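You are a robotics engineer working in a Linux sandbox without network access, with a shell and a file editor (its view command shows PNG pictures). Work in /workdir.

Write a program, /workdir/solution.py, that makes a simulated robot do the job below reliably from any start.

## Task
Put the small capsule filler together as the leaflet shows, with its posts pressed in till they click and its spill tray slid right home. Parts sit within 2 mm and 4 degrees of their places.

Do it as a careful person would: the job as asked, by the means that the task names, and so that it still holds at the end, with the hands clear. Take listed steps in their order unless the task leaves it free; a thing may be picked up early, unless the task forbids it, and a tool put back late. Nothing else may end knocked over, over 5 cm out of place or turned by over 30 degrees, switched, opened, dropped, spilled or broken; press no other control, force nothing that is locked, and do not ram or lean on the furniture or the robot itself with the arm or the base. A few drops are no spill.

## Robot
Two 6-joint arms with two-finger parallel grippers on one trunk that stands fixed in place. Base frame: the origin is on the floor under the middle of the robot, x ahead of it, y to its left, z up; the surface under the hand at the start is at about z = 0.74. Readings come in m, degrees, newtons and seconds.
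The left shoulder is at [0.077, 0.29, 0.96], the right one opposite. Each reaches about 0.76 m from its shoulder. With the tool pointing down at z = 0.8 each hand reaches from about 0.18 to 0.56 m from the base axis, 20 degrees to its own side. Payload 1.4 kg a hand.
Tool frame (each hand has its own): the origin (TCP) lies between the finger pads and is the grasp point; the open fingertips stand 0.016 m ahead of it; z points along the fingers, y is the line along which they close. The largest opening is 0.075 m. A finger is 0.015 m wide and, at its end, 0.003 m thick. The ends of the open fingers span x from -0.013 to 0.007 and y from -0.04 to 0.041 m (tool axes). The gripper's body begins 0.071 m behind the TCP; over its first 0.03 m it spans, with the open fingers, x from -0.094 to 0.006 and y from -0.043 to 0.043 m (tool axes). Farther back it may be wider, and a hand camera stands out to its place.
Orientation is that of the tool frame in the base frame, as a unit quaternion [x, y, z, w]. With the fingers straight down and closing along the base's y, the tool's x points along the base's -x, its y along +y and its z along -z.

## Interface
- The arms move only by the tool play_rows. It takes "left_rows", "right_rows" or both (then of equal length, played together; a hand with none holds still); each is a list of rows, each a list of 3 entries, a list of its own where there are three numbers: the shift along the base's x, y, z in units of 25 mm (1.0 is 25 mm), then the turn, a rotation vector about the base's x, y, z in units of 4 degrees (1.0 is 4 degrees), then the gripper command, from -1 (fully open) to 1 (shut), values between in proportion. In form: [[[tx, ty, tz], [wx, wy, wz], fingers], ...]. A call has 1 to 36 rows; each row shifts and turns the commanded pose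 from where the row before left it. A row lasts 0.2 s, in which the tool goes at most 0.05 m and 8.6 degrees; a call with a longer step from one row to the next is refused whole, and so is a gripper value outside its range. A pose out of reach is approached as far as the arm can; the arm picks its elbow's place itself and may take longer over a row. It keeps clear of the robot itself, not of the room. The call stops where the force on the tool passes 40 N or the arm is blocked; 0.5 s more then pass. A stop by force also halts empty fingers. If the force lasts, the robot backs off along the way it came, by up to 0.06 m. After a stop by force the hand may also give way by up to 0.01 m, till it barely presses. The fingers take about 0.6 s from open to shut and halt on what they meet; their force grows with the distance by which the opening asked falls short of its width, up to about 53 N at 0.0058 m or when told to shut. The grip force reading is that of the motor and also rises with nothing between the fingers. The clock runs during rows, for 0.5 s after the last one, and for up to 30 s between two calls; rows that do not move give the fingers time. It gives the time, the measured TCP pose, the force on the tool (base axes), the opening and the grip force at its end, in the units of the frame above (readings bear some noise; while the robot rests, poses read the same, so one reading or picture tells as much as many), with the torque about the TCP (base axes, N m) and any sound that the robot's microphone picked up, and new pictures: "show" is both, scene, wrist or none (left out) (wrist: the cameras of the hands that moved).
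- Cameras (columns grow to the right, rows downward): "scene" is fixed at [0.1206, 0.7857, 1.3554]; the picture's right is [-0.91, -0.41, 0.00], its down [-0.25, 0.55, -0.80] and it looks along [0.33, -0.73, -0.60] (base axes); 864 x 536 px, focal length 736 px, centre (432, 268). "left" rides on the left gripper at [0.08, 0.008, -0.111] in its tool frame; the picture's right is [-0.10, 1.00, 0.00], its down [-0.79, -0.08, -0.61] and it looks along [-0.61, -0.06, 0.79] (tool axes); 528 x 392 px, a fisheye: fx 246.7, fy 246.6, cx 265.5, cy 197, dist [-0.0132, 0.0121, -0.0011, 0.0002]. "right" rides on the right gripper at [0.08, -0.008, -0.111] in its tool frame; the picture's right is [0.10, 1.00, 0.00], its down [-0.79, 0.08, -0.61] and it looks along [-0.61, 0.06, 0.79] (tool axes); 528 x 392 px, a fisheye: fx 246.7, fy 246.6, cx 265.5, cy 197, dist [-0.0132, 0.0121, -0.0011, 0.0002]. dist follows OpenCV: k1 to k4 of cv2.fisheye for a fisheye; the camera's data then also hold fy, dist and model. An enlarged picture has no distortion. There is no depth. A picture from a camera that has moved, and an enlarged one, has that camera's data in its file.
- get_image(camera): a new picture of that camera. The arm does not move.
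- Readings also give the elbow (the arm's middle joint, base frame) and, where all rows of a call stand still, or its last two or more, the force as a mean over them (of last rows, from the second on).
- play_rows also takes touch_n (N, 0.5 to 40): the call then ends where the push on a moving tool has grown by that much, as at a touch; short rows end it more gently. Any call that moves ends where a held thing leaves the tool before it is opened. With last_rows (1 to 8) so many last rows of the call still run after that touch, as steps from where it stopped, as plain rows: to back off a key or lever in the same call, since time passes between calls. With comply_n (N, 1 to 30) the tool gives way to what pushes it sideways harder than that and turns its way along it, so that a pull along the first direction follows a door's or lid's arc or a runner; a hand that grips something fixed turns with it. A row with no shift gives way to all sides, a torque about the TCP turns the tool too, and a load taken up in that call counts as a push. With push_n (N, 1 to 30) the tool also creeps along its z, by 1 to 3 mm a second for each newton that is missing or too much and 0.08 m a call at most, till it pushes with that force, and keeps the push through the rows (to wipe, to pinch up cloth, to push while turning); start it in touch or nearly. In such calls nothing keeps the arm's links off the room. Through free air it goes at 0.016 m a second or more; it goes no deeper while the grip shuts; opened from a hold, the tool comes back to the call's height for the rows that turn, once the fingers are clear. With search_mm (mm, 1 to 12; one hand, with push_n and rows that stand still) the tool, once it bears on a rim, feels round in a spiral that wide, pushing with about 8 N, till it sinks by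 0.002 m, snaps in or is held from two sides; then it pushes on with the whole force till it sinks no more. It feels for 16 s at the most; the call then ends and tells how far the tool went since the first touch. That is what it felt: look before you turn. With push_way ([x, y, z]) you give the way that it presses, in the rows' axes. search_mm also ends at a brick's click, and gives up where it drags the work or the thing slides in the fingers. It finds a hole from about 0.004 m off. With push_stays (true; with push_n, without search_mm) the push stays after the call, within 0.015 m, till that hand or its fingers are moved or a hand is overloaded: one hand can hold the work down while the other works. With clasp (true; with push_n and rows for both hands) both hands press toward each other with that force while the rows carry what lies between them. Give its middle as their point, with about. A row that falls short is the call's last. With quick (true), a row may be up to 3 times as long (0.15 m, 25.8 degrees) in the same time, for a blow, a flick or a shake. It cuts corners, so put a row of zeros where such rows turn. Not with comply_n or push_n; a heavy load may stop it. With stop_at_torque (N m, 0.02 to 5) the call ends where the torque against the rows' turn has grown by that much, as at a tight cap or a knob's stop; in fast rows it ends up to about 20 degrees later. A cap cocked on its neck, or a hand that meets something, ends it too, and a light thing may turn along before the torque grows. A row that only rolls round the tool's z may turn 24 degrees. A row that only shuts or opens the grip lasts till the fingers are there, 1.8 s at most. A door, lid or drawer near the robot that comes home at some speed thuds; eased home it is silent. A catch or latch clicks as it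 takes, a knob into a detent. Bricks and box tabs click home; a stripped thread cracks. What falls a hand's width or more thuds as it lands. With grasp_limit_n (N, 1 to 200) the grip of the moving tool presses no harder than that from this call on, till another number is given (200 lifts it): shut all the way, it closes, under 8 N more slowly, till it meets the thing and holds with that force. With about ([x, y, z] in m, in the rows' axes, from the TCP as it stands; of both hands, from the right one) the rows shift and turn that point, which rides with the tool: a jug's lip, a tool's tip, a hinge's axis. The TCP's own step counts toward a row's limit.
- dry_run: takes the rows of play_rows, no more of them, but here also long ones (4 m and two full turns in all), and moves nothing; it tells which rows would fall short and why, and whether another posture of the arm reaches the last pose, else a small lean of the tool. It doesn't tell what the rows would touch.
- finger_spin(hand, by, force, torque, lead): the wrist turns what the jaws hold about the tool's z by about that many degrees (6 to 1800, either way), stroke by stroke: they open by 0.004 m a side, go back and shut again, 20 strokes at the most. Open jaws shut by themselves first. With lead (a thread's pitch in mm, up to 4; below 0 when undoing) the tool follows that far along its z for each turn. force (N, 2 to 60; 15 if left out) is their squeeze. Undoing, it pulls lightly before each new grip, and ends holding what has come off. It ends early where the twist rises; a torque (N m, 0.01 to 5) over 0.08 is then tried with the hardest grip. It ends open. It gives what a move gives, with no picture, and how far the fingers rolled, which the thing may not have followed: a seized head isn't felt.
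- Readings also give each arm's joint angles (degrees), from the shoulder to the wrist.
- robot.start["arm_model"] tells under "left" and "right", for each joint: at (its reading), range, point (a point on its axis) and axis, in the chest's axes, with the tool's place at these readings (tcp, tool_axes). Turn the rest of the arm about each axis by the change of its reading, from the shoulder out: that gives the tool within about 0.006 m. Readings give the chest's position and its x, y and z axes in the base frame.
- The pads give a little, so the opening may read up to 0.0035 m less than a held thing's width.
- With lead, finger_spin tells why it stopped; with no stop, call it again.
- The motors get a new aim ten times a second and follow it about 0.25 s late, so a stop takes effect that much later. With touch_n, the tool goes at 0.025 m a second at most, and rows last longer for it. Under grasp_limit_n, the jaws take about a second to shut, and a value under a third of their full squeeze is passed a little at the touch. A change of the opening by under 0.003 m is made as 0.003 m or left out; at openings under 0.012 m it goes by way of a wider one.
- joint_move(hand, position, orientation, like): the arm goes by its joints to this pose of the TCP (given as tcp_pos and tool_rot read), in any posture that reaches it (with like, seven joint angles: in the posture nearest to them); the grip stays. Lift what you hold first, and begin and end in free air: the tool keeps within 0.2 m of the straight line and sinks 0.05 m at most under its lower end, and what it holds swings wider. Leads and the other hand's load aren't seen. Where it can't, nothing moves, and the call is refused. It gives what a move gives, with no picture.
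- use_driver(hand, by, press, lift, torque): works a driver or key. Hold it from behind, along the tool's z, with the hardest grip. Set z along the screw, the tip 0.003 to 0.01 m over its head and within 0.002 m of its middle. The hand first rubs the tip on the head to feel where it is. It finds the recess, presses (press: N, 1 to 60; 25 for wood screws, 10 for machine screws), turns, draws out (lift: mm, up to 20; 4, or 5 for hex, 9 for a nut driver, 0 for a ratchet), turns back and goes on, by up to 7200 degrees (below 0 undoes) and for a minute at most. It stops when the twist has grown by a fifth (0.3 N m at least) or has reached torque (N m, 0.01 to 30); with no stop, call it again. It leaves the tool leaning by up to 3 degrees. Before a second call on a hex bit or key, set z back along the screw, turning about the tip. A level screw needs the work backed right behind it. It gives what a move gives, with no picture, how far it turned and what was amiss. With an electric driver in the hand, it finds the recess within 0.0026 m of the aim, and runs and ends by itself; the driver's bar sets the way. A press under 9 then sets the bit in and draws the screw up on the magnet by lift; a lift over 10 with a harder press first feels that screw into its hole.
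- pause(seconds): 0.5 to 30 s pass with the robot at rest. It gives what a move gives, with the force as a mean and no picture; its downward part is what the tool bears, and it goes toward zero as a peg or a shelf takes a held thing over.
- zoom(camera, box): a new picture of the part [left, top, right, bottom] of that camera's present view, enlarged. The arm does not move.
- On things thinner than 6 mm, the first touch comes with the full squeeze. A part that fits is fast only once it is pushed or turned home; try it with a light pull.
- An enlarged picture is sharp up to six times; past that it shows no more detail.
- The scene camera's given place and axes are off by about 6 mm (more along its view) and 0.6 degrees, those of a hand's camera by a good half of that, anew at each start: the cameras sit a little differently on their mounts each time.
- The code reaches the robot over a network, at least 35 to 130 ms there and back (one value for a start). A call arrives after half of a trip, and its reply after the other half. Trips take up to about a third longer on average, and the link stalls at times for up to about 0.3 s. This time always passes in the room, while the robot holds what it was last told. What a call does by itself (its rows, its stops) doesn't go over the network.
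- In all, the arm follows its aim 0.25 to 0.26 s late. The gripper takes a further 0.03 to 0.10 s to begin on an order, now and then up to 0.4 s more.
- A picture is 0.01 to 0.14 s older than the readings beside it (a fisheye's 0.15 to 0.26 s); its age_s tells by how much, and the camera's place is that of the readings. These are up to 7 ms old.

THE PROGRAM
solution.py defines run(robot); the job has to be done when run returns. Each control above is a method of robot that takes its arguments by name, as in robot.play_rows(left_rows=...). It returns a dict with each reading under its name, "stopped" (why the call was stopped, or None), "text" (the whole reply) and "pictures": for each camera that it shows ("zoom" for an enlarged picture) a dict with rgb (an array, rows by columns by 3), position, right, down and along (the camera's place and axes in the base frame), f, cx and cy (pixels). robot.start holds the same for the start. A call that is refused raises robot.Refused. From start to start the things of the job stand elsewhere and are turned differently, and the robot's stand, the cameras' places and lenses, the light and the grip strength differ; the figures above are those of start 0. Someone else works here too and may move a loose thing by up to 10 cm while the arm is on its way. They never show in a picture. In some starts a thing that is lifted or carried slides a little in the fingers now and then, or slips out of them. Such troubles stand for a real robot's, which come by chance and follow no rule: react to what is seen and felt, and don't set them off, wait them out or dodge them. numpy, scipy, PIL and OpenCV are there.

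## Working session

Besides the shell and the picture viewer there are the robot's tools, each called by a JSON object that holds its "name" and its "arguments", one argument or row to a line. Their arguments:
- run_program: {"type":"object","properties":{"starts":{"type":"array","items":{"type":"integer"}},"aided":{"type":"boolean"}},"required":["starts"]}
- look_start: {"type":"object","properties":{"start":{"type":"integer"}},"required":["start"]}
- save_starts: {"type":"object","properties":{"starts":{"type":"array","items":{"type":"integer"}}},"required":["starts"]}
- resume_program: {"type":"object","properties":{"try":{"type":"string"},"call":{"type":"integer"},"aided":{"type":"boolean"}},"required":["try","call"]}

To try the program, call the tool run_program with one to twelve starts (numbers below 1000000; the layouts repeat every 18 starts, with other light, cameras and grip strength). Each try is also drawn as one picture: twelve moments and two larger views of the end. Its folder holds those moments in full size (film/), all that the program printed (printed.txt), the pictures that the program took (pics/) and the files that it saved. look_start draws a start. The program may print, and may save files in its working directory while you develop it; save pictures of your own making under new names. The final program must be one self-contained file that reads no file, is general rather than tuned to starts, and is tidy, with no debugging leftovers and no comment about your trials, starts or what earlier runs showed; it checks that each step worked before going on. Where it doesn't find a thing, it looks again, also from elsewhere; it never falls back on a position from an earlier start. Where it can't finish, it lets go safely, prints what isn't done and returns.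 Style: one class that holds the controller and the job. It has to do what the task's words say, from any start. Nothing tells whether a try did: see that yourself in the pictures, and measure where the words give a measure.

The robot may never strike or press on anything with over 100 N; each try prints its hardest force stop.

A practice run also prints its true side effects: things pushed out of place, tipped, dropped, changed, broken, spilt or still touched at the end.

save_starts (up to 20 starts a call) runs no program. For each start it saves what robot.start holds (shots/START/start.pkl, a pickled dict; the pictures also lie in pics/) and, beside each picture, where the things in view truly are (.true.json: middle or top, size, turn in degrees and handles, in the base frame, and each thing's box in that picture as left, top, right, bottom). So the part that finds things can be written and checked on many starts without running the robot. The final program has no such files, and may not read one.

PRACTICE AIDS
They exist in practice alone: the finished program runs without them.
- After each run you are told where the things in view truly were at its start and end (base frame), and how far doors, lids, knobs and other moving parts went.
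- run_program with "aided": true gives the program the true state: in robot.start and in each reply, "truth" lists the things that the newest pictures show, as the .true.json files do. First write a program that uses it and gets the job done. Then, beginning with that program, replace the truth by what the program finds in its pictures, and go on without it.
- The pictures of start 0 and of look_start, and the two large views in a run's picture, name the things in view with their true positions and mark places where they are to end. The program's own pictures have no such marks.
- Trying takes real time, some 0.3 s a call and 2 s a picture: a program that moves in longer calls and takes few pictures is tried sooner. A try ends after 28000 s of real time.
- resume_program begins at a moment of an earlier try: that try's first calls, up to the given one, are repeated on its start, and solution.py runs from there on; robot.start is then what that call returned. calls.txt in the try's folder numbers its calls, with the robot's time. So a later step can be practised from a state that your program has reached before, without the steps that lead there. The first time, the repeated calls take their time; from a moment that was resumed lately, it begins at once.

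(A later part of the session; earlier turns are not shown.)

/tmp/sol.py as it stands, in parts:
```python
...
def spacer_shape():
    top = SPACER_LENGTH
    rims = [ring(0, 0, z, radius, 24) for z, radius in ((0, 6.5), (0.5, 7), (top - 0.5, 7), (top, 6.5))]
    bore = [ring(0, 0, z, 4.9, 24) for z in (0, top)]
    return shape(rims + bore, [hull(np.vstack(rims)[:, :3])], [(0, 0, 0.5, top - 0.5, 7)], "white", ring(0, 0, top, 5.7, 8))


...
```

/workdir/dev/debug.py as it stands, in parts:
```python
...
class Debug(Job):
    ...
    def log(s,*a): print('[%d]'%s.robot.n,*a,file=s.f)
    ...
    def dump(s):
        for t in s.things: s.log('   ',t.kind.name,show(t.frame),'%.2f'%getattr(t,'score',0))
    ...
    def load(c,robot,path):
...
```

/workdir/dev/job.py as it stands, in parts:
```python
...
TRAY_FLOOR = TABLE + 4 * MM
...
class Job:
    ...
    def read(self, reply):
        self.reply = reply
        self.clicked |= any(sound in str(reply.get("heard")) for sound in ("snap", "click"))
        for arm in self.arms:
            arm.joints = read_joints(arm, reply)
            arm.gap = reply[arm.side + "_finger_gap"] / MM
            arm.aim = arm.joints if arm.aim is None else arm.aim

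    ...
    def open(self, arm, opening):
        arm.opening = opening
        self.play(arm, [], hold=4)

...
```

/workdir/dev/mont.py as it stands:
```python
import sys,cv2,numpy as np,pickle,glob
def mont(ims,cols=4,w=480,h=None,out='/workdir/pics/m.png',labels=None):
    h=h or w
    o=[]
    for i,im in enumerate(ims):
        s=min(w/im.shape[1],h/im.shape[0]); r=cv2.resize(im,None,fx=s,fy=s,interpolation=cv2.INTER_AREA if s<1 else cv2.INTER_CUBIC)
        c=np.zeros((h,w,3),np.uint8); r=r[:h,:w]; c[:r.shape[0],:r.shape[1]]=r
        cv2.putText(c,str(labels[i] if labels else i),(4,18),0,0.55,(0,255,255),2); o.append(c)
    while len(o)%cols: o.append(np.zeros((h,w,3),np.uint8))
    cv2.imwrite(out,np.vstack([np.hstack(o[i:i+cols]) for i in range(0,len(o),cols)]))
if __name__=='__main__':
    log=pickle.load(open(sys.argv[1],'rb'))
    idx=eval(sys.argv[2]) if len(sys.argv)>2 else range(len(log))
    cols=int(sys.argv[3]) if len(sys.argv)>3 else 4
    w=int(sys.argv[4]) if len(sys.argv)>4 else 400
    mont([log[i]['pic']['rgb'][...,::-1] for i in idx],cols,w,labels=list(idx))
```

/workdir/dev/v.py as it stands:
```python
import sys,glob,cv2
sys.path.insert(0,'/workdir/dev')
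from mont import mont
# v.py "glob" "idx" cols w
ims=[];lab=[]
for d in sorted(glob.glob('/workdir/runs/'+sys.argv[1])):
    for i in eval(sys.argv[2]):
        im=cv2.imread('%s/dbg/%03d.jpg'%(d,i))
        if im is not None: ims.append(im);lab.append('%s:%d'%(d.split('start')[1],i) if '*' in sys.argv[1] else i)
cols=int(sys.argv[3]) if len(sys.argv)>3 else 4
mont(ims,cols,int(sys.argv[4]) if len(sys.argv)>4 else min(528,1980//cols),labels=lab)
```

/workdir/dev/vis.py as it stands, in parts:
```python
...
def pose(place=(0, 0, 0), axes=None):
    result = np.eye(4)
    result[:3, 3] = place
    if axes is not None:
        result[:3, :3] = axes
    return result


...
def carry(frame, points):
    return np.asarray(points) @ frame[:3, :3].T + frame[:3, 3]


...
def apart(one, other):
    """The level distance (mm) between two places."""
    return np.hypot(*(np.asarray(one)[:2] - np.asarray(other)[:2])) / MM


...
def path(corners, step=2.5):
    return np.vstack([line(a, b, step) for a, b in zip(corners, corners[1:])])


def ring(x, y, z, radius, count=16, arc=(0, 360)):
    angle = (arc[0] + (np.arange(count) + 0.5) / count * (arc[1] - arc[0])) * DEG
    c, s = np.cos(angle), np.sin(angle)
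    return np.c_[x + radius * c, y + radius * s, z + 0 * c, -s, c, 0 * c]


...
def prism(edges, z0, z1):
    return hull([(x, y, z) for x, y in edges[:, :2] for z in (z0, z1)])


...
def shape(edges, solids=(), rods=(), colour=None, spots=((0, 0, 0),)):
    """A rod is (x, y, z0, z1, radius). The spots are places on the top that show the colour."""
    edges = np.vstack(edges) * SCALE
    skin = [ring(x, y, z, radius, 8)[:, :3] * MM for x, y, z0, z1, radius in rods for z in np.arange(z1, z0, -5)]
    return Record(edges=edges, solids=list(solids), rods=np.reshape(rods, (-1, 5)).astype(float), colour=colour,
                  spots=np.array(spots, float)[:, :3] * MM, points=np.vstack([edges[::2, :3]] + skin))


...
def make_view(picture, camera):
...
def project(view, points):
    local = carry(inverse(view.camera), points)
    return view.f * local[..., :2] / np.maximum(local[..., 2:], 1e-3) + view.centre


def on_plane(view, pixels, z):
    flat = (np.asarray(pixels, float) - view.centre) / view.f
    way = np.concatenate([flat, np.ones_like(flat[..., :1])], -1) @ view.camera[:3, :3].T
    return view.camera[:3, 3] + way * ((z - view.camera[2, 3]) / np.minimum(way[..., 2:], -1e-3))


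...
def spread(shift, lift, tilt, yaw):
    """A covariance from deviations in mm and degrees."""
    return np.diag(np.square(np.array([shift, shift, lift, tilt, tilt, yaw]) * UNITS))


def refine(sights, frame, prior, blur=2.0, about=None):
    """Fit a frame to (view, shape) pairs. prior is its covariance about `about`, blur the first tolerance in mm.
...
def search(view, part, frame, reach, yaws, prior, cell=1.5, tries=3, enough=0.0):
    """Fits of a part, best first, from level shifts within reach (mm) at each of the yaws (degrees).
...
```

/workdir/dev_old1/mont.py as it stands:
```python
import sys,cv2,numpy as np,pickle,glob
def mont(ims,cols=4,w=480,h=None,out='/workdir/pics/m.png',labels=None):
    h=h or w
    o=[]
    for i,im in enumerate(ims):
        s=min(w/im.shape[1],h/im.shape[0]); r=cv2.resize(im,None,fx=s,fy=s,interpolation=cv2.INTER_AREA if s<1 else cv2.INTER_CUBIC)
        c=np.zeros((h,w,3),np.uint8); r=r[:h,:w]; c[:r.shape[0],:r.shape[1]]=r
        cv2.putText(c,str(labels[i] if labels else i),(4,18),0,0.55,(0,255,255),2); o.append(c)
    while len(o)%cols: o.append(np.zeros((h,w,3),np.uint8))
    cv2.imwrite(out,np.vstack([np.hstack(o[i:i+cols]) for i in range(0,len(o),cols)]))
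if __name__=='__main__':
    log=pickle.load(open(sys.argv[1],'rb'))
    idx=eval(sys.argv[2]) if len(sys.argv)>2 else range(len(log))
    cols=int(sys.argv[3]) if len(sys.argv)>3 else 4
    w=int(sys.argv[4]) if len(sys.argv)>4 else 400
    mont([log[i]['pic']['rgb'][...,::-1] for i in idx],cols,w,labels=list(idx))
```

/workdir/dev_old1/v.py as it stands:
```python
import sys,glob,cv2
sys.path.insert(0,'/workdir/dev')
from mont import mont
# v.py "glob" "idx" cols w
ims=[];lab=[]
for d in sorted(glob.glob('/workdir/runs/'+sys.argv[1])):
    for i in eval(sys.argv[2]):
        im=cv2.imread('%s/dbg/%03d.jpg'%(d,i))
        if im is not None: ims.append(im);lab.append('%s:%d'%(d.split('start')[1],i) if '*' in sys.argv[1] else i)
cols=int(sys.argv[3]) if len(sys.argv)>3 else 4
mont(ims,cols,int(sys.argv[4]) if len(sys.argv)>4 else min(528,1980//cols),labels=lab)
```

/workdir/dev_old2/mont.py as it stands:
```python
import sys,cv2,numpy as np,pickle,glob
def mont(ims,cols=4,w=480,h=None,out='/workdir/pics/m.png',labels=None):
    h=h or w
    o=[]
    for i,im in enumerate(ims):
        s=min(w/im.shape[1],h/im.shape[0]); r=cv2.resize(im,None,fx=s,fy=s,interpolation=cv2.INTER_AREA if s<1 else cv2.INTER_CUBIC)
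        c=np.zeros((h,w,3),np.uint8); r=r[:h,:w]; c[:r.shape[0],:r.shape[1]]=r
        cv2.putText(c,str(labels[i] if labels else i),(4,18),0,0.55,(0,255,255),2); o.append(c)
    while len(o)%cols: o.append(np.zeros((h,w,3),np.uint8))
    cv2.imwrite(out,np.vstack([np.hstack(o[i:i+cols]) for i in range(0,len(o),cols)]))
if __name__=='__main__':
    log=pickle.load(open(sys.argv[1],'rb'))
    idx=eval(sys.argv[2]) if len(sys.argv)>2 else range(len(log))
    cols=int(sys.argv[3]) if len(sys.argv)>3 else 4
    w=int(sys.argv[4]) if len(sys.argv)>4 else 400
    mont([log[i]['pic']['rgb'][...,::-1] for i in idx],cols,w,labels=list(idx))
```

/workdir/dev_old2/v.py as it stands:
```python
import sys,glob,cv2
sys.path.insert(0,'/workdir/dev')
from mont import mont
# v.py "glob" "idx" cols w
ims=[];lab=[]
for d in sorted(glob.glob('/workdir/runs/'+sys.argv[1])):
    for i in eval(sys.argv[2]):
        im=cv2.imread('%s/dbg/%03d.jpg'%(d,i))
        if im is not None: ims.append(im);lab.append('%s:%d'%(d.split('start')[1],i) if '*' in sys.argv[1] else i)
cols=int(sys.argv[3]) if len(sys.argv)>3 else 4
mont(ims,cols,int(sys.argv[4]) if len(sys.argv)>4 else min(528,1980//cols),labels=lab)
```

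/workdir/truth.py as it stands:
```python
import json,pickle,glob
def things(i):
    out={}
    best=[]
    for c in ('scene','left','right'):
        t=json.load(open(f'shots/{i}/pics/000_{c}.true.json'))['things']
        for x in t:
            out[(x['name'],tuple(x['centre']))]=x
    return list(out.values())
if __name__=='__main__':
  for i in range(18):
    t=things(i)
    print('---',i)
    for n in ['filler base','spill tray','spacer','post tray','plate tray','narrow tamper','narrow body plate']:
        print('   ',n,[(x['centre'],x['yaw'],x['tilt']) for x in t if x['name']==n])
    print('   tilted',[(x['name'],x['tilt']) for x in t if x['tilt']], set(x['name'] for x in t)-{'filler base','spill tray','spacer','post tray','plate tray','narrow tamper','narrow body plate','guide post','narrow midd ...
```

```bash
cd /workdir; grep -nE "spacer" runs/034_start7/log.txt | awk -F'[][]' '$2<384' | grep -E "grip|#" | cut -c1-150 | tail -62; grep -E "^\[5[12]" runs/034_start7/log.txt | cut -c1-150 | head -30; python3 - <<'E'
import sys; sys.path.insert(0,'/workdir')
from truth import things
for t in things(7):
    if 'spacer' in t['name'] or 'tray' in t['name']: print(t['name'],t['centre'],t.get('yaw'))
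E
```

```text
266:[252] #113 lying spacer 0.08 0.06 0.06 0.06 (421.7 -11.3 764.2 yaw -76.0 tilt 90.0) 109 f905 x10..524 y8..530
267:[252] grip spacer 1.51 0 13
268:[255] #114 spacer 0.58 0.49 0.48 (306.3 68.9 745.7 yaw -2.3 tilt 1.0) 107 f1737 x7..526 y14..522
269:[255] grip spacer 2.22 0 13
270:[257] #115 spacer 0.67 0.67 0.67 (306.9 68.8 744.8 yaw -2.5 tilt 0.3) 107 f1732 x4..528 y8..528
271:[259] #116 spacer 0.70 0.70 0.70 (306.4 69.0 744.5 yaw -2.6 tilt 0.6) 111 f1969 x48..485 y31..496
276:[265] #117 held spacer 0.65 (306.0 70.1 769.3 yaw -44.7 tilt 0.8) 51 f1846 x6..530 y13..520
279:[267] #118 held spacer 0.70 (279.3 -136.3 833.5 yaw -56.1 tilt 0.5) 52 f1819 x3..534 y16..522
282:[270] #120 held spacer 0.70 (277.9 -140.0 821.2 yaw -56.5 tilt 0.3) 52 f1819 x2..534 y16..521
285:[273] #122 held spacer 0.69 (277.8 -137.2 816.1 yaw -56.4 tilt 0.3) 52 f1819 x2..534 y16..522
294:[279] #124 held spacer 0.65 (277.4 -136.1 806.8 yaw -56.2 tilt 0.3) 52 f1819 x2..534 y16..522
299:[285] #127 set spacer 0.68 (277.9 -137.1 760.6 yaw -146.3 tilt 0.2) 79 f1311 x149..381 y4..528
303:[285] grip spacer 1.56 -30 13
304:[287] #128 spacer 0.43 0.27 0.16 (296.1 110.1 747.0 yaw -1.6 tilt 1.2) 106 f1735 x2..530 y8..529
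305:[289] #129 spacer 0.41 0.37 0.27 0.21 (294.2 107.6 749.2 yaw 0.1 tilt 0.1) 106 f900 x18..513 y4..529
306:[289] #130 lying spacer 0.45 0.45 0.44 0.28 (299.2 107.5 772.9 yaw -172.0 tilt 85.3) 109 f900 x18..513 y4..529
307:[289] grip spacer 1.69 0 13
308:[291] #131 spacer 0.71 0.71 0.71 (367.9 238.5 744.6 yaw -0.1 tilt 0.6) 107 f1702 x4..531 y4..531
309:[293] #132 spacer 0.72 0.72 0.72 (367.3 238.3 744.1 yaw -0.0 tilt 0.9) 111 f1969 x48..490 y33..503
315:[299] #133 held spacer 0.70 (368.4 238.5 767.5 yaw -11.6 tilt 0.8) 53 f1787 x5..532 y12..518
318:[301] #134 held spacer 0.72 (381.1 -67.6 834.9 yaw -56.2 tilt 0.3) 53 f1787 x6..533 y15..517
321:[304] #136 held spacer 0.73 (380.5 -69.5 817.1 yaw -56.4 tilt 0.2) 54 f1787 x6..533 y15..516
331:[311] #138 held spacer 0.73 (381.6 -68.4 806.7 yaw -56.4 tilt 0.5) 54 f1787 x6..533 y15..517
336:[317] #141 set spacer 0.70 (381.5 -67.9 759.0 yaw -146.2 tilt 0.1) 83 f1314 x146..384 y3..532
340:[317] grip spacer 2.44 -90 22
341:[319] #142 spacer 0.71 0.70 0.70 (519.9 319.0 738.6 yaw -0.6 tilt 0.5) 112 f1699 x4..529 y19..515
342:[321] #143 spacer 0.72 0.72 0.72 (519.7 319.2 738.2 yaw -0.5 tilt 0.7) 112 f1969 x50..481 y45..483
347:[327] #144 held spacer 0.68 (518.3 316.7 762.7 yaw 2.6 tilt 0.9) 53 f1839 x0..533 y31..506
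350:[330] #145 held spacer 0.65 (298.1 -162.7 836.8 yaw 3.7 tilt 0.2) 53 f1846 x5..534 y34..503
354:[333] #147 held spacer 0.55 (293.5 -162.7 816.3 yaw 3.5 tilt 0.9) 53 f1819 x6..527 y35..495
365:[341] #149 held spacer 0.61 (296.5 -162.8 805.8 yaw 3.6 tilt 0.5) 53 f1846 x0..527 y32..499
370:[347] #152 set spacer 0.58 (296.5 -163.3 759.8 yaw -146.3 tilt 0.4) 77 f1211 x162..371 y5..530
374:[349] #153 spacer 0.45 0.31 0.23 0.21 0.21 (296.8 108.3 745.8 yaw -0.1 tilt 0.3) 107 f488 x3..528 y-63..528
375:[349] #154 lying spacer 0.36 0.36 0.34 0.19 0.19 (306.3 111.1 758.3 yaw 1.5 tilt 79.6) 110 f488 x3..528 y-63..528
376:[351] #155 spacer 0.52 0.52 0.52 0.32 0.24 (295.8 105.9 745.0 yaw -0.0 tilt 0.1) 107 f486 x1..527 y-59..529
377:[351] #156 lying spacer 0.55 0.46 0.40 0.35 0.34 (302.4 108.0 752.8 yaw 11.4 tilt 89.5) 115 f486 x1..527 y-59..529
378:[353] #157 spacer 0.22 0.16 0.16 0.14 0.13 (554.7 159.2 744.1 yaw -0.0 tilt 0.1) 48 f489 x0..530 y-68..528
379:[353] #158 lying spacer 0.26 0.24 0.22 0.22 0.17 (553.5 230.5 761.9 yaw -177.1 tilt 82.2) 97 f489 x0..530 y-68..528
380:[355] #159 spacer 0.18 0.16 0.16 0.15 0.14 (548.8 35.9 744.2 yaw 0.0 tilt 0.2) 74 f495 x-11..540 y-66..527
381:[355] #160 lying spacer 0.28 0.23 0.22 0.22 0.22 (560.0 46.1 750.8 yaw 149.4 tilt 89.8) 101 f495 x-11..540 y-66..527
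382:[357] #161 spacer 0.20 0.19 0.18 0.15 0.14 (298.2 283.9 744.2 yaw -3.5 tilt 0.2) 94 f486 x1..527 y-61..528
383:[357] #162 lying spacer 0.22 0.20 0.20 0.20 0.19 (458.4 300.2 751.4 yaw 10.5 tilt 90.0) 112 f486 x1..527 y-61..528
384:[359] #163 spacer 0.49 0.42 0.32 0.29 0.14 (295.8 106.5 754.9 yaw -0.6 tilt 5.1) 106 f488 x3..526 y-51..528
385:[359] #164 lying spacer 0.37 0.36 0.31 0.30 0.26 (302.9 105.1 749.2 yaw 11.7 tilt 89.5) 110 f488 x3..526 y-51..528
386:[362] #165 spacer 0.37 0.29 0.28 0.23 0.23 (301.2 -106.1 772.5 yaw -2.2 tilt 4.6) 107 f483 x5..524 y-49..528
387:[362] #166 lying spacer 0.34 0.32 0.31 0.30 0.30 (273.8 -116.8 767.5 yaw 120.0 tilt 90.0) 64 f483 x5..524 y-49..528
388:[365] #167 spacer 0.17 0.16 0.16 0.15 0.14 (551.0 141.7 743.1 yaw -0.0 tilt 0.1) 108 f503 x-8..536 y-57..528
389:[365] #168 lying spacer 0.20 0.20 0.20 0.19 0.19 (551.6 127.8 751.2 yaw 178.4 tilt 89.9) 104 f503 x-8..536 y-57..528
390:[367] #169 spacer 0.45 0.45 0.45 0.31 0.29 (295.6 106.4 744.8 yaw -0.1 tilt 0.1) 107 f483 x6..523 y-46..528
391:[367] #170 lying spacer 0.38 0.37 0.32 0.32 0.31 (290.1 113.6 749.7 yaw 123.2 tilt 89.9) 110 f483 x6..523 y-46..528
392:[369] #171 spacer 0.17 0.17 0.16 0.14 0.14 (365.5 288.8 743.7 yaw 0.2 tilt 0.1) 81 f493 x0..526 y-64..529
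393:[369] #172 lying spacer 0.22 0.21 0.21 0.20 0.20 (543.3 316.5 750.8 yaw 45.3 tilt 89.9) 110 f493 x0..526 y-64..529
394:[372] #173 spacer 0.10 0.10 0.10 0.10 0.09 (540.8 -0.4 744.1 yaw 0.0 tilt 0.1) 112 f495 x-9..538 y-37..510
395:[372] #174 lying spacer 0.17 0.17 0.16 0.15 0.09 (532.5 7.3 751.2 yaw 124.3 tilt 89.6) 110 f495 x-9..538 y-37..510
396:[375] #175 spacer 0.23 0.22 0.22 0.18 0.17 (183.3 275.4 754.9 yaw -2.4 tilt 4.1) 80 f482 x5..522 y-49..527
397:[375] #176 lying spacer 0.14 0.13 0.11 0.11 0.11 (368.5 313.0 751.4 yaw 102.5 tilt 89.9) 110 f482 x5..522 y-49..527
398:[377] #177 spacer 0.41 0.41 0.41 0.25 0.17 (296.1 106.7 745.3 yaw 1.0 tilt 0.4) 107 f484 x5..522 y-45..528
399:[377] #178 lying spacer 0.48 0.38 0.37 0.35 0.34 (301.8 102.5 758.8 yaw -171.4 tilt 82.7) 109 f484 x5..522 y-45..528
400:[379] #179 spacer 0.07 0.06 0.06 0.05 0.05 (570.1 510.8 744.6 yaw 0.0 tilt 0.1) 111 f501 x-13..546 y-82..525
401:[379] #180 lying spacer 0.11 0.11 0.10 0.07 0.06 (607.5 427.7 751.1 yaw 93.0 tilt 89.9) 81 f501 x-13..546 y-82..525
402:[382] #181 spacer 0.28 0.21 0.19 0.11 0.10 (511.9 -235.6 754.2 yaw 0.5 tilt 5.8) 107 f501 x-8..537 y-58..529
403:[382] #182 lying spacer 0.17 0.14 0.10 0.10 0.08 (591.3 -161.5 750.6 yaw 104.1 tilt 89.9) 93 f501 x-8..537 y-58..529
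[51] #22 spacer 0.53 0.53 0.53 0.29 0.29 (370.0 235.5 743.6 yaw -0.2 tilt 0.2) 107 f435 x-43..576 y-192..524
[51] #23 lying spacer 0.41 0.40 0.34 0.33 0.33 (375.5 241.2 750.6 yaw 69.9 tilt 89.9) 109 f435 x-43..576 y-192..524
[51] #24 racked post 0.16 0.15 0.15 0.14 0.12 (385.8 219.4 744.5 yaw 0.7 tilt 2.5) 158 f435 x-43..576 y-192..524
[510] #299 spacer 0.22 0.20 0.17 0.17 0.17 (395.4 -499.7 744.7 yaw 0.1 tilt 0.1) 107 f483 x6..522 y-48..527
[510] #300 lying spacer 0.26 0.26 0.26 0.23 0.22 (425.0 -481.0 750.6 yaw -79.7 tilt 89.9) 111 f483 x6..522 y-48..527
[512] #301 spacer 0.14 0.12 0.12 0.11 0.10 (351.0 -339.0 743.9 yaw -0.0 tilt 0.2) 106 f484 x4..525 y-53..528
[512] #302 lying spacer 0.18 0.13 0.13 0.12 0.12 (280.7 -282.3 758.1 yaw -3.2 tilt 82.7) 109 f484 x4..525 y-53..528
[514] #303 spacer 0.28 0.23 0.23 0.21 0.20 (278.9 -221.8 770.1 yaw 0.5 tilt 6.1) 106 f482 x6..523 y-45..528
[514] #304 lying spacer 0.52 0.47 0.46 0.46 0.40 (302.8 -171.7 776.0 yaw -57.0 tilt 86.2) 100 f482 x6..523 y-45..528
[516] #305 spacer 0.30 0.23 0.22 0.17 (304.8 -173.8 770.9 yaw 0.2 tilt 4.0) 74 f904 x23..508 y8..530
[516] #306 lying spacer 0.40 0.35 0.33 0.32 (293.2 -178.2 764.9 yaw -56.8 tilt 89.6) 108 f904 x23..508 y8..530
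[518] #307 spacer 0.28 0.23 0.22 0.19 (389.1 -126.1 761.1 yaw -0.0 tilt 0.4) 105 f887 x22..509 y4..529
[518] #308 lying spacer 0.63 0.61 0.61 0.41 (394.0 -109.0 777.2 yaw -57.3 tilt 87.0) 97 f887 x22..509 y4..529
[518] relay 10.39 [np.float64(12.557416019121131), np.float64(9.939845179223228)]
[518] grip lying spacer 9.94 0 0
[520] #309 lying spacer 0.26 0.12 0.11 (410.3 -110.6 777.5 yaw -60.4 tilt 87.0) 50 f1708 x21..512 y1..532
[522] #310 spacer 0.26 0.22 0.20 0.19 (409.6 -117.4 770.8 yaw -2.2 tilt 6.9) 106 f1105 x21..514 y9..529
[522] #311 lying spacer 0.35 0.34 0.33 0.28 (385.2 -107.1 775.2 yaw -55.1 tilt 84.2) 109 f1105 x21..514 y9..529
[524] #312 spacer 0.40 0.25 0.16 0.13 0.13 (302.4 -186.1 743.7 yaw 0.0 tilt 0.2) 41 f484 x3..525 y-48..527
[524] #313 lying spacer 0.16 0.15 0.14 0.14 0.12 (312.1 -202.2 751.6 yaw -94.6 tilt 89.7) 110 f484 x3..525 y-48..527
[526] #314 spacer 0.30 0.27 0.25 0.24 0.20 (308.8 -106.0 759.8 yaw 0.0 tilt 0.1) 107 f487 x0..529 y-66..527
[526] #315 lying spacer 0.53 0.49 0.48 0.47 0.45 (397.3 -107.7 766.9 yaw -54.9 tilt 89.2) 99 f487 x0..529 y-66..527
[528] #316 spacer 0.31 0.26 0.24 0.23 (306.3 -171.7 767.4 yaw 0.2 tilt 5.1) 74 f892 x24..509 y9..530
[528] #317 lying spacer 0.63 0.63 0.45 0.44 (303.6 -171.5 776.7 yaw -56.9 tilt 87.3) 98 f892 x24..509 y9..530
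[528] grip lying spacer 5.09 0 30
spill tray [0.355, 0.148, 0.753] -83.0
spacer [0.371, 0.237, 0.753] 96.0
spacer [0.309, 0.068, 0.753] 104.0
spacer [0.298, 0.106, 0.753] -81.0
spacer [0.521, 0.317, 0.749] -18.0
plate tray [0.391, -0.352, 0.744] -94.0
post tray [0.417, 0.156, 0.747] -83.0
```

```bash
cd /workdir; python3 dev/v.py "034_start7" "[128,129,130,155,190,209,308,317]" 4; awk -F'[][]' '$2>=528' runs/034_start7/log.txt | grep -vE "trim|in hand" | cut -c1-130 | head -60
```

```text
[528] #316 spacer 0.31 0.26 0.24 0.23 (306.3 -171.7 767.4 yaw 0.2 tilt 5.1) 74 f892 x24..509 y9..530
[528] #317 lying spacer 0.63 0.63 0.45 0.44 (303.6 -171.5 776.7 yaw -56.9 tilt 87.3) 98 f892 x24..509 y9..530
[528] grip lying spacer 5.09 0 30
[531] #318 lying spacer 0.20 0.19 0.17 (304.3 -187.9 776.1 yaw -57.8 tilt 87.2) 33 f1652 x6..529 y36..498
[534] #319 spacer 0.32 0.22 0.19 0.17 (305.5 -171.5 768.8 yaw 0.1 tilt 4.6) 71 f874 x25..505 y8..528
[534] #320 lying spacer 0.63 0.54 0.50 0.45 (297.4 -174.8 778.0 yaw -56.7 tilt 87.3) 94 f874 x25..505 y8..528
[534] grip lying spacer 5.26 0 30
[537] #321 lying spacer 0.42 0.09 0.07 (319.5 -204.0 777.5 yaw -63.4 tilt 87.2) 29 f1652 x3..529 y33..499
[540] #322 spacer 0.21 0.21 0.19 0.15 (294.9 -189.4 760.3 yaw -0.2 tilt 0.5) 106 f878 x24..506 y5..530
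[540] #323 lying spacer 0.44 0.42 0.40 0.34 (299.2 -172.3 766.4 yaw -54.7 tilt 89.3) 97 f878 x24..506 y5..530
[542] #324 spacer 0.24 0.23 0.12 0.10 0.10 (269.7 -228.2 755.1 yaw -4.5 tilt 6.6) 105 f488 x3..526 y-53..527
[542] #325 lying spacer 0.15 0.14 0.14 0.13 0.13 (209.3 -174.9 749.9 yaw 0.3 tilt 90.0) 110 f488 x3..526 y-53..527
[544] #326 spacer 0.27 0.26 0.25 0.24 0.23 (160.3 -137.9 743.0 yaw -0.3 tilt 0.1) 107 f488 x3..526 y-58..528
[544] #327 lying spacer 0.23 0.20 0.13 0.13 0.12 (152.2 -239.7 751.2 yaw 1.0 tilt 89.9) 109 f488 x3..526 y-58..528
[546] #328 spacer 0.30 0.27 0.25 0.23 0.21 (308.9 -107.9 759.7 yaw 0.0 tilt 0.2) 107 f484 x4..524 y-52..528
[546] #329 lying spacer 0.50 0.50 0.48 0.48 0.39 (396.1 -111.0 766.4 yaw -59.7 tilt 89.2) 110 f484 x4..524 y-52..528
[549] #330 spacer 0.13 0.11 0.11 0.10 0.10 (415.8 -77.5 744.4 yaw -0.0 tilt 0.1) 92 f507 x-15..546 y-86..527
[549] #331 lying spacer 0.22 0.16 0.16 0.15 0.15 (378.5 -217.8 750.9 yaw 91.3 tilt 89.8) 95 f507 x-15..546 y-86..527
[552] #332 spacer 0.19 0.18 0.18 0.14 0.14 (269.9 -226.9 743.8 yaw -0.0 tilt 0.1) 107 f481 x3..528 y-51..527
[552] #333 lying spacer 0.45 0.41 0.40 0.28 0.18 (364.6 -273.0 760.8 yaw 176.4 tilt 84.8) 94 f481 x3..528 y-51..527
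[554] #334 spacer 0.10 0.10 0.08 0.08 (352.8 -287.6 753.1 yaw 0.0 tilt 0.2) 106 f907 x16..512 y7..530
[554] #335 lying spacer 0.38 0.35 0.30 0.29 (364.8 -272.5 766.6 yaw 177.1 tilt 86.8) 88 f907 x16..512 y7..530
[557] #336 spacer 0.24 0.24 0.23 0.17 0.16 (175.5 -65.8 743.8 yaw -0.5 tilt 0.2) 105 f487 x2..526 y-57..528
[557] #337 lying spacer 0.39 0.36 0.36 0.35 0.34 (180.6 -3.3 750.1 yaw -152.9 tilt 89.6) 109 f487 x2..526 y-57..528
[560] #338 spacer 0.29 0.27 0.23 0.23 0.15 (264.7 -229.6 744.3 yaw 0.0 tilt 0.1) 107 f496 x-6..536 y-96..527
[560] #339 lying spacer 0.23 0.22 0.17 0.15 0.15 (169.7 -317.8 751.5 yaw -1.3 tilt 89.9) 109 f496 x-6..536 y-96..527
[562] #340 spacer 0.28 0.18 0.17 0.17 0.15 (271.5 -224.0 744.4 yaw -0.0 tilt 0.1) 105 f485 x4..525 y-52..527
[562] #341 lying spacer 0.16 0.14 0.14 0.14 0.14 (192.2 -123.3 750.9 yaw 0.6 tilt 90.0) 110 f485 x4..525 y-52..527
[564] #342 spacer 0.33 0.27 0.27 0.26 0.23 (297.3 -201.6 743.7 yaw 0.0 tilt 0.0) 72 f487 x1..530 y-66..527
[564] #343 lying spacer 0.49 0.45 0.19 0.18 0.18 (360.5 -287.9 760.8 yaw 176.6 tilt 75.5) 89 f487 x1..530 y-66..527
[566] #344 spacer 0.11 0.07 0.07 0.06 (337.6 -296.3 752.0 yaw -0.0 tilt 0.1) 46 f890 x20..510 y4..530
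[566] #345 lying spacer 0.38 0.35 0.29 0.16 (363.7 -272.4 767.2 yaw 177.0 tilt 84.8) 87 f890 x20..510 y4..530
[568] #346 spacer 0.25 0.18 0.18 0.17 0.17 (524.0 -239.7 744.3 yaw -0.0 tilt 0.3) 106 f485 x6..523 y-48..527
[568] #347 lying spacer 0.27 0.27 0.23 0.17 0.16 (527.7 -263.5 759.5 yaw 178.3 tilt 79.7) 109 f485 x6..523 y-48..527
[571] #348 spacer 0.50 0.50 0.49 0.26 0.22 (295.3 106.0 744.7 yaw -0.0 tilt 0.3) 107 f486 x5..524 y-49..527
[571] #349 lying spacer 0.38 0.31 0.29 0.12 0.12 (297.3 98.2 752.9 yaw -170.2 tilt 89.7) 110 f486 x5..524 y-49..527
[573] #350 spacer 0.40 0.39 0.30 0.20 (295.3 107.0 746.0 yaw 0.3 tilt 0.6) 106 f869 x27..504 y4..530
[573] #351 lying spacer 0.23 0.23 0.19 0.18 (296.2 114.5 751.2 yaw 106.2 tilt 89.9) 94 f869 x27..504 y4..530
[576] #352 spacer 0.15 0.15 0.07 0.06 0.05 (497.8 -245.0 744.0 yaw -0.0 tilt 0.0) 92 f489 x2..524 y-56..527
[576] #353 lying spacer 0.26 0.24 0.24 0.23 0.23 (444.5 -308.3 749.4 yaw -4.5 tilt 89.8) 98 f489 x2..524 y-56..527
[578] #354 spacer 0.15 0.08 0.08 0.08 0.08 (550.4 12.0 744.4 yaw -0.0 tilt 0.1) 110 f498 x-6..538 y-31..513
[578] #355 lying spacer 0.17 0.14 0.12 0.11 0.10 (543.4 -1.7 759.3 yaw 174.8 tilt 82.5) 109 f498 x-6..538 y-31..513
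[580] #356 spacer 0.32 0.32 0.30 0.26 0.22 (406.7 -485.3 742.9 yaw 0.1 tilt 0.2) 97 f485 x5..524 y-52..527
[580] #357 lying spacer 0.63 0.62 0.56 0.38 0.38 (411.8 -476.6 762.7 yaw 108.3 tilt 79.8) 110 f485 x5..524 y-52..527
[582] #358 spacer 0.26 0.25 0.20 0.19 0.18 (487.7 -458.9 744.2 yaw 0.0 tilt 0.1) 106 f490 x-2..529 y-69..527
[582] #359 lying spacer 0.32 0.30 0.30 0.28 0.25 (425.3 -472.1 753.7 yaw 92.7 tilt 89.7) 112 f490 x-2..529 y-69..527
[585] #360 spacer 0.48 0.35 0.35 0.32 0.32 (295.2 105.9 744.9 yaw 0.0 tilt 0.1) 106 f481 x6..522 y-47..528
[585] #361 lying spacer 0.40 0.40 0.34 0.32 0.29 (294.7 112.8 752.5 yaw 80.5 tilt 89.8) 110 f481 x6..522 y-47..528
[587] #362 spacer 0.14 0.14 0.09 0.05 0.05 (545.0 228.3 743.8 yaw -0.0 tilt 0.1) 108 f492 x-3..533 y-79..528
[587] #363 lying spacer 0.23 0.20 0.14 0.13 0.12 (560.1 229.8 751.5 yaw -5.1 tilt 89.8) 84 f492 x-3..533 y-79..528
[589] #364 spacer 0.13 0.12 0.11 0.10 0.05 (183.7 278.8 744.0 yaw 0.0 tilt 0.1) 107 f490 x0..529 y-67..527
[589] #365 lying spacer 0.31 0.31 0.31 0.27 0.26 (397.9 302.8 750.6 yaw 109.0 tilt 90.0) 109 f490 x0..529 y-67..527
[591] #366 spacer 0.09 0.08 0.07 0.07 0.07 (520.7 342.2 743.7 yaw -0.0 tilt 0.2) 107 f484 x5..523 y-47..527
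[591] #367 lying spacer 0.26 0.23 0.18 0.15 0.13 (524.4 314.9 751.2 yaw -93.2 tilt 89.8) 110 f484 x5..523 y-47..527
[593] #368 spacer 0.09 0.08 0.06 0.06 0.06 (318.6 511.0 744.1 yaw 0.0 tilt 0.1) 107 f483 x4..526 y-55..528
[593] #369 lying spacer 0.08 0.08 0.08 0.08 0.07 (190.1 356.0 751.3 yaw -0.2 tilt 90.0) 111 f483 x4..526 y-55..528
[595] #370 spacer 0.13 0.13 0.12 0.12 0.11 (519.5 511.9 744.2 yaw -0.0 tilt 0.1) 107 f488 x3..525 y-51..527
[595] #371 lying spacer 0.23 0.23 0.22 0.20 0.18 (503.1 506.1 750.9 yaw 164.4 tilt 89.8) 109 f488 x3..525 y-51..527
[595] TROUBLE the spacer was not found
[598] #372 spacer 0.30 0.23 0.21 0.16 0.15 (184.4 -161.3 754.6 yaw 0.4 tilt 3.2) 69 f483 x7..523 y-41..527
```

View /workdir/pics/m.png

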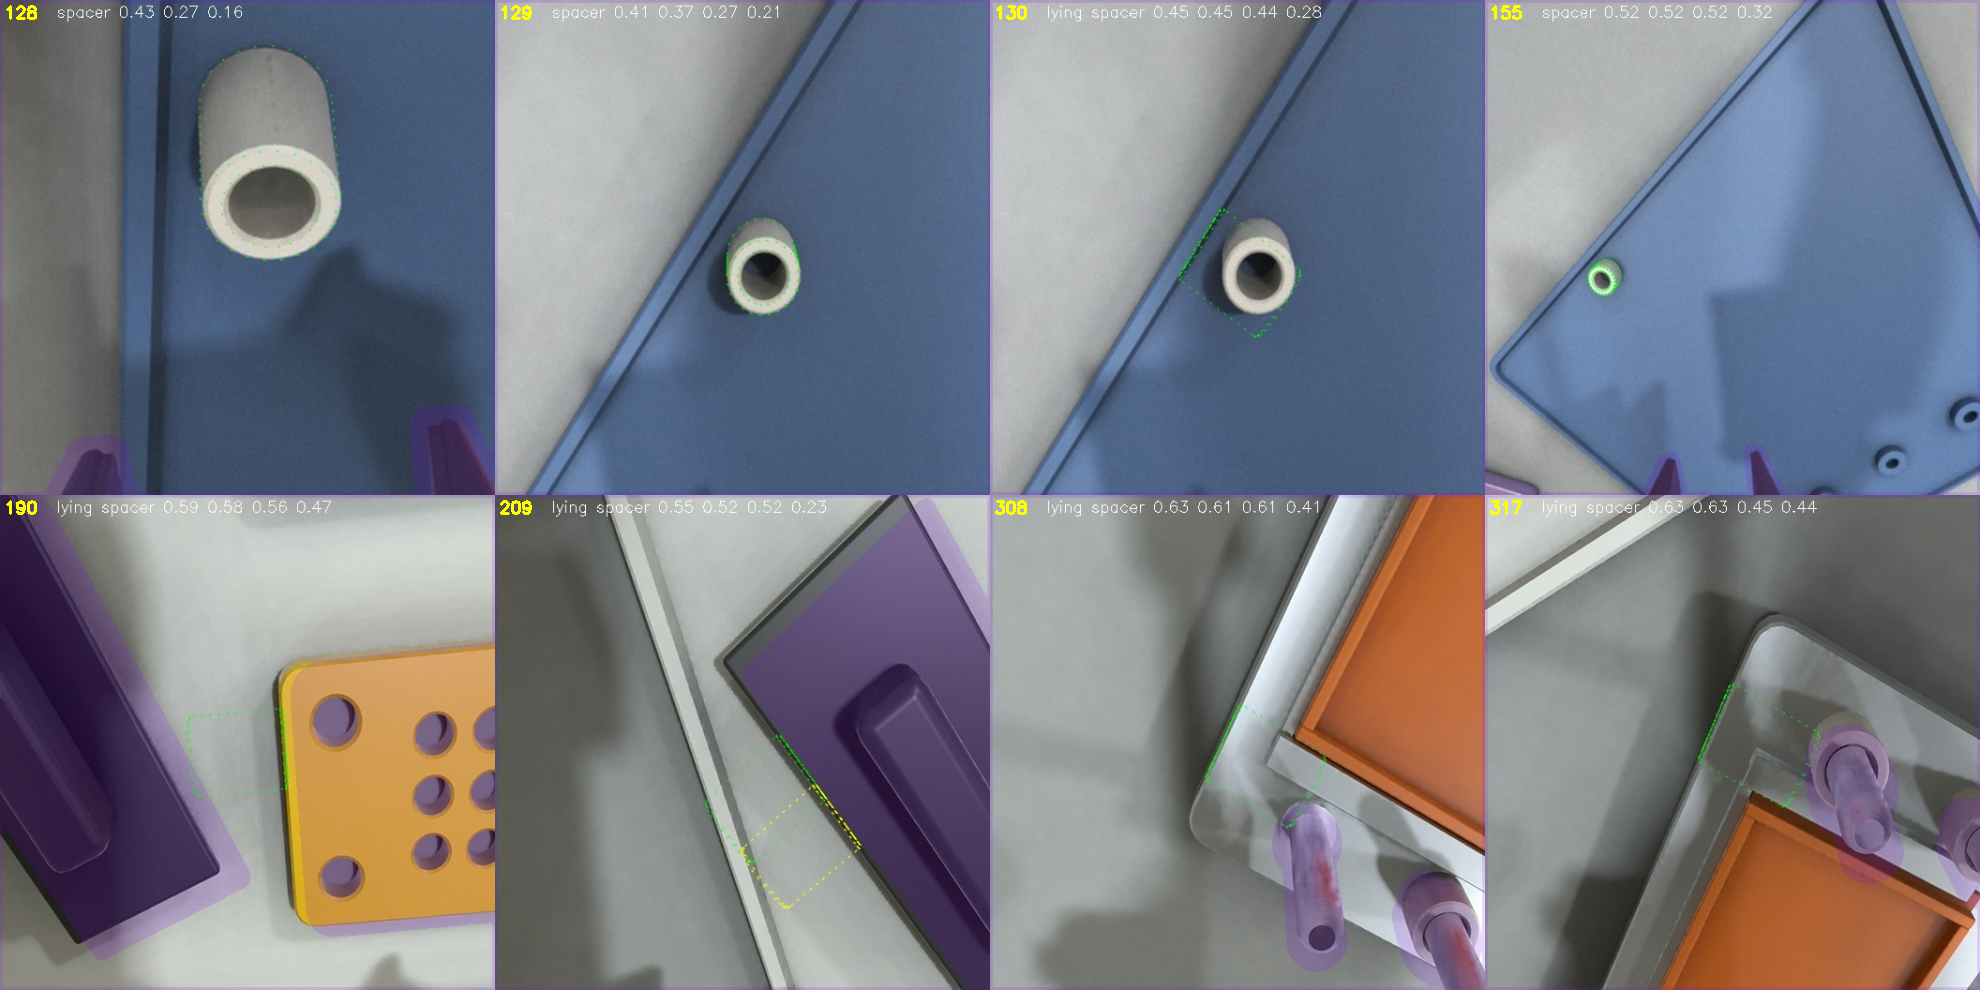

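```bash
cd /workdir; cat > dev/t20.py <<'E'
from debug import *
import glob,re
from mont import mont
ims=[];lab=[]
for d in ['034_start7','034_start15','034_start5','034_start6','034_start0']:
    L=open('/workdir/runs/%s/log.txt'%d).read().splitlines(); n=0
    for l in L:
        m=re.match(r'\[\d+\] #(\d+) spacer (\S+).* f(\d+) ',l)
        if m and 1500<int(m[3])<1900 and n<5:
            p=pickle.load(open('/workdir/runs/%s/dbg/%03d.pkl'%(d,int(m[1])),'rb')); v=Record(**p)
            c=project(v,carry(v.frame,(0,0,.011))).astype(int); 
            im=cv2.getRectSubPix(v.rgb[...,::-1].copy(),(280,280),(float(c[0]),float(c[1])))
            ims.append(im); lab.append('%s:%s %s'%(d[9:],m[1],m[2])); n+=1
mont(ims,7,280,labels=lab)
E
cd dev; python3 t20.py; grep -h -E "#[0-9]+ spacer .* f1[5-9][0-9][0-9] " ../runs/03[24]_*/log.txt ../runs/029_*/log.txt | awk '{print $4}' | sort | tr '\n' ' '
```

```text
0.43 0.54 0.54 0.58 0.58 0.60 0.61 0.62 0.63 0.64 0.64 0.64 0.65 0.66 0.66 0.67 0.67 0.67 0.67 0.67 0.68 0.68 0.68 0.68 0.68 0.69 0.69 0.69 0.69 0.69 0.69 0.69 0.69 0.69 0.69 0.69 0.69 0.69 0.70 0.70 0.70 0.70 0.70 0.70 0.71 0.71 0.71 0.71 0.71 0.71 0.71 0.72 0.72 0.72 0.72 0.72 0.72 0.72 0.72 0.72 0.73 0.73 0.73 0.73 0.73 0.73 0.73 0.73 0.73 0.73 0.73 0.73 0.73 0.73 0.74 0.74 0.74 0.74 0.74 0.74 0.74 0.74 0.74 0.74 0.74 0.75 0.75 0.75 0.75 0.75 0.75 0.75 0.75 0.75 0.75 0.76 0.76 0.76 0.76 0.76 0.76 0.76 0.77 0.77 0.77 0.77 0.77 0.77 0.77 0.77 0.78 0.78 0.78 0.79 0.79 
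```

View /workdir/pics/m.png

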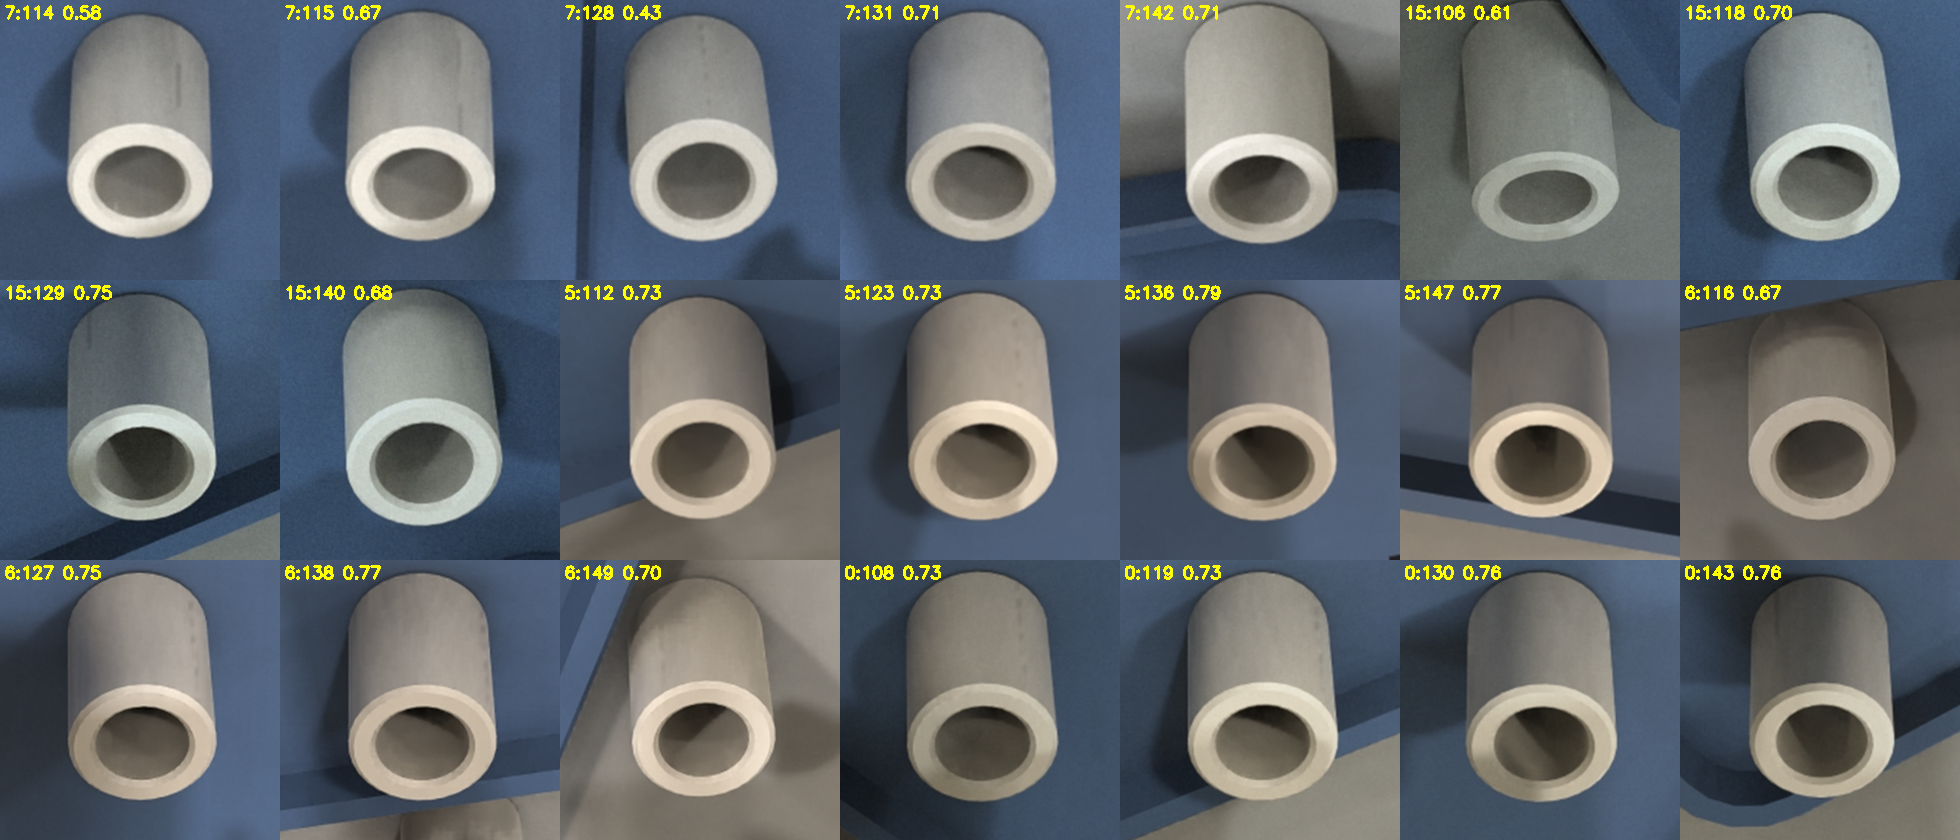

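```bash
cd /workdir; nproc; cat > dev/t21.py <<'E'
from debug import *
import glob,re,sys
sys.path.insert(0,'/workdir')
from truth import things
from multiprocessing import Pool
cv2.setNumThreads(1)
def loadview(path):
    p=pickle.load(open(path,'rb')); v=make_view(dict(rgb=p['rgb'],f=p['f'],cx=p['centre'][0]+.5,cy=p['centre'][1]+.5),p['camera'])
    v.clear=np.unpackbits(p['clear'])[:v.clear.size].reshape(v.clear.shape); return v,p['frame']
top=18
def new(bore=4.4,extra=0):
    rims=[ring(0,0,z,r,24) for z in(0.5,top-.5) for r in(7,bore)]
    if extra: rims+=[ring(0,0,top,r,extra) for r in(6.5,4.9)]
    return shape(rims,[prism(rims[0],0.5,top-.5)],[(0,0,0.5,top-.5,7)],'white',ring(0,0,top,5.7,8))
M=[spacer_shape(),new(4.4),new(4.3),new(4.5),new(4.4,8)]
def job(a):
    d,k,name,f=a
    v,F=loadview('%s/dbg/%03d.pkl'%(d,k))
    if F is None: return None
    T=[t['centre'] for t in things(int(d.split('start')[1])%18) if t['name']=='spacer']
    e=min(apart(F[:3,3],t) for t in T)
    out=[]
    for m in M:
        if name=='spacer':
            c=on_plane(v,v.centre,TRAY_FLOOR) if f<1500 else F[:3,3]
            r=search(v,m,pose(c),120 if f<600 else 30 if f<1500 else 14,[0],spread(8,2.5,.7,5),1 if f<600 else .7,4)[0]
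            out.append((r.score,min(apart(r.frame[:3,3],t) for t in T),r.frame[2,3]/MM))
        else:
            r=refine([(v,m)],F,spread(1.2,1.2,1,1),1); out.append((r.score,np.linalg.norm(r.frame[:3,3]-F[:3,3])/MM,0))
    return d[14:],k,name,f,out
if __name__=='__main__':
    A=[]
    for d in sorted(glob.glob('/workdir/runs/034_*')):
        for l in open(d+'/log.txt'):
            m=re.match(r'\[\d+\] #(\d+) (spacer|held spacer|set spacer) .* f(\d+) ',l)
            if m: A.append((d,int(m[1]),m[2],int(m[3])))
    R=[r for r in Pool(6).map(job,A) if r]
    pickle.dump(R,open('/tmp/t21.pkl','wb'))
    P=lambda x:np.percentile(x,[0,5,25,50,75,95,100]) if len(x) else ''
    for lab,sel in(('far',lambda r:r[2]=='spacer' and r[3]<600),('close',lambda r:r[2]=='spacer' and 600<r[3]<1500),('hover',lambda r:r[2]=='spacer' and r[3]>1500),('held',lambda r:r[2]=='held spacer'),('set',lambda r:r[2]=='set spacer')):
        for i in range(len(M)):
            x=np.array([r[4][i] for r in R if sel(r)]); t=x[:,1]<9
            print(lab,i,'true',t.sum(),P(x[t,0]),'false',P(x[~t,0]), 'z' if lab in('far','close','hover') else 'move', P(x[t,2 if lab in('far','close','hover') else 1])[[1,3,5]])
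E
cd dev; time OMP_NUM_THREADS=1 OPENBLAS_NUM_THREADS=1 python3 t21.py
```

```text
2multiprocessing.pool.RemoteTraceback: 
"""
Traceback (most recent call last):
  File "/workdir/dev/t21.py", line 20, in job
    T=[t['centre'] for t in things(int(d.split('start')[1])%18) if t['name']=='spacer']
                            ~~~~~~^^^^^^^^^^^^^^^^^^^^^^^^^^^^^
  File "/workdir/truth.py", line 6, in things
    t=json.load(open(f'shots/{i}/pics/000_{c}.true.json'))['things']
                ~~~~^^^^^^^^^^^^^^^^^^^^^^^^^^^^^^^^^^^^^
FileNotFoundError: [Errno 2] No such file or directory: 'shots/10/pics/000_scene.true.json'
"""

The above exception was the direct cause of the following exception:

Traceback (most recent call last):
  File "/workdir/dev/t21.py", line 37, in <module>
    R=[r for r in Pool(6).map(job,A) if r]
                  ~~~~~~~~~~~^^^^^^^
FileNotFoundError: [Errno 2] No such file or directory: 'shots/10/pics/000_scene.true.json'

real	0m3.582s
user	0m1.873s
sys	0m0.473s
```

```bash
cd /workdir; sed -i "s#f'shots/#f'/workdir/shots/#" truth.py; sed -i 's/Pool(6)/Pool(2)/' dev/t21.py; cd dev; time OMP_NUM_THREADS=1 OPENBLAS_NUM_THREADS=1 python3 t21.py
```

```text
far 0 true 17 [0.45 0.46 0.59 0.6  0.64 0.7  0.72] false [0.05 0.08 0.13 0.19 0.25 0.34 0.46] z [742.39 743.91 744.8 ]
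far 1 true 17 [0.4  0.58 0.7  0.79 0.84 0.87 0.88] false [0.06 0.08 0.12 0.2  0.26 0.34 0.44] z [742.45 743.14 744.42]
far 2 true 17 [0.4  0.62 0.72 0.82 0.86 0.88 0.88] false [0.05 0.08 0.13 0.2  0.26 0.33 0.42] z [742.55 743.31 744.64]
far 3 true 17 [0.4  0.55 0.67 0.76 0.81 0.86 0.87] false [0.06 0.08 0.13 0.2  0.26 0.32 0.4 ] z [742.35 742.94 744.39]
far 4 true 17 [0.55 0.56 0.66 0.71 0.77 0.82 0.82] false [0.05 0.08 0.12 0.19 0.26 0.34 0.42] z [742.42 743.28 743.87]Traceback (most recent call last):
  File "/workdir/dev/t21.py", line 43, in <module>
    print(lab,i,'true',t.sum(),P(x[t,0]),'false',P(x[~t,0]), 'z' if lab in('far','close','hover') else 'move', P(x[t,2 if lab in('far','close','hover') else 1])[[1,3,5]])
                                                                                                               ~~~~~~~~~~~~~~~~~~~~~~~~~~~~~~~~~~~~~~~~~~~~~~~~~^^^^^^^^^
TypeError: string indices must be integers, not 'list'

real	2m52.395s
user	3m56.391s
sys	0m2.449s
```

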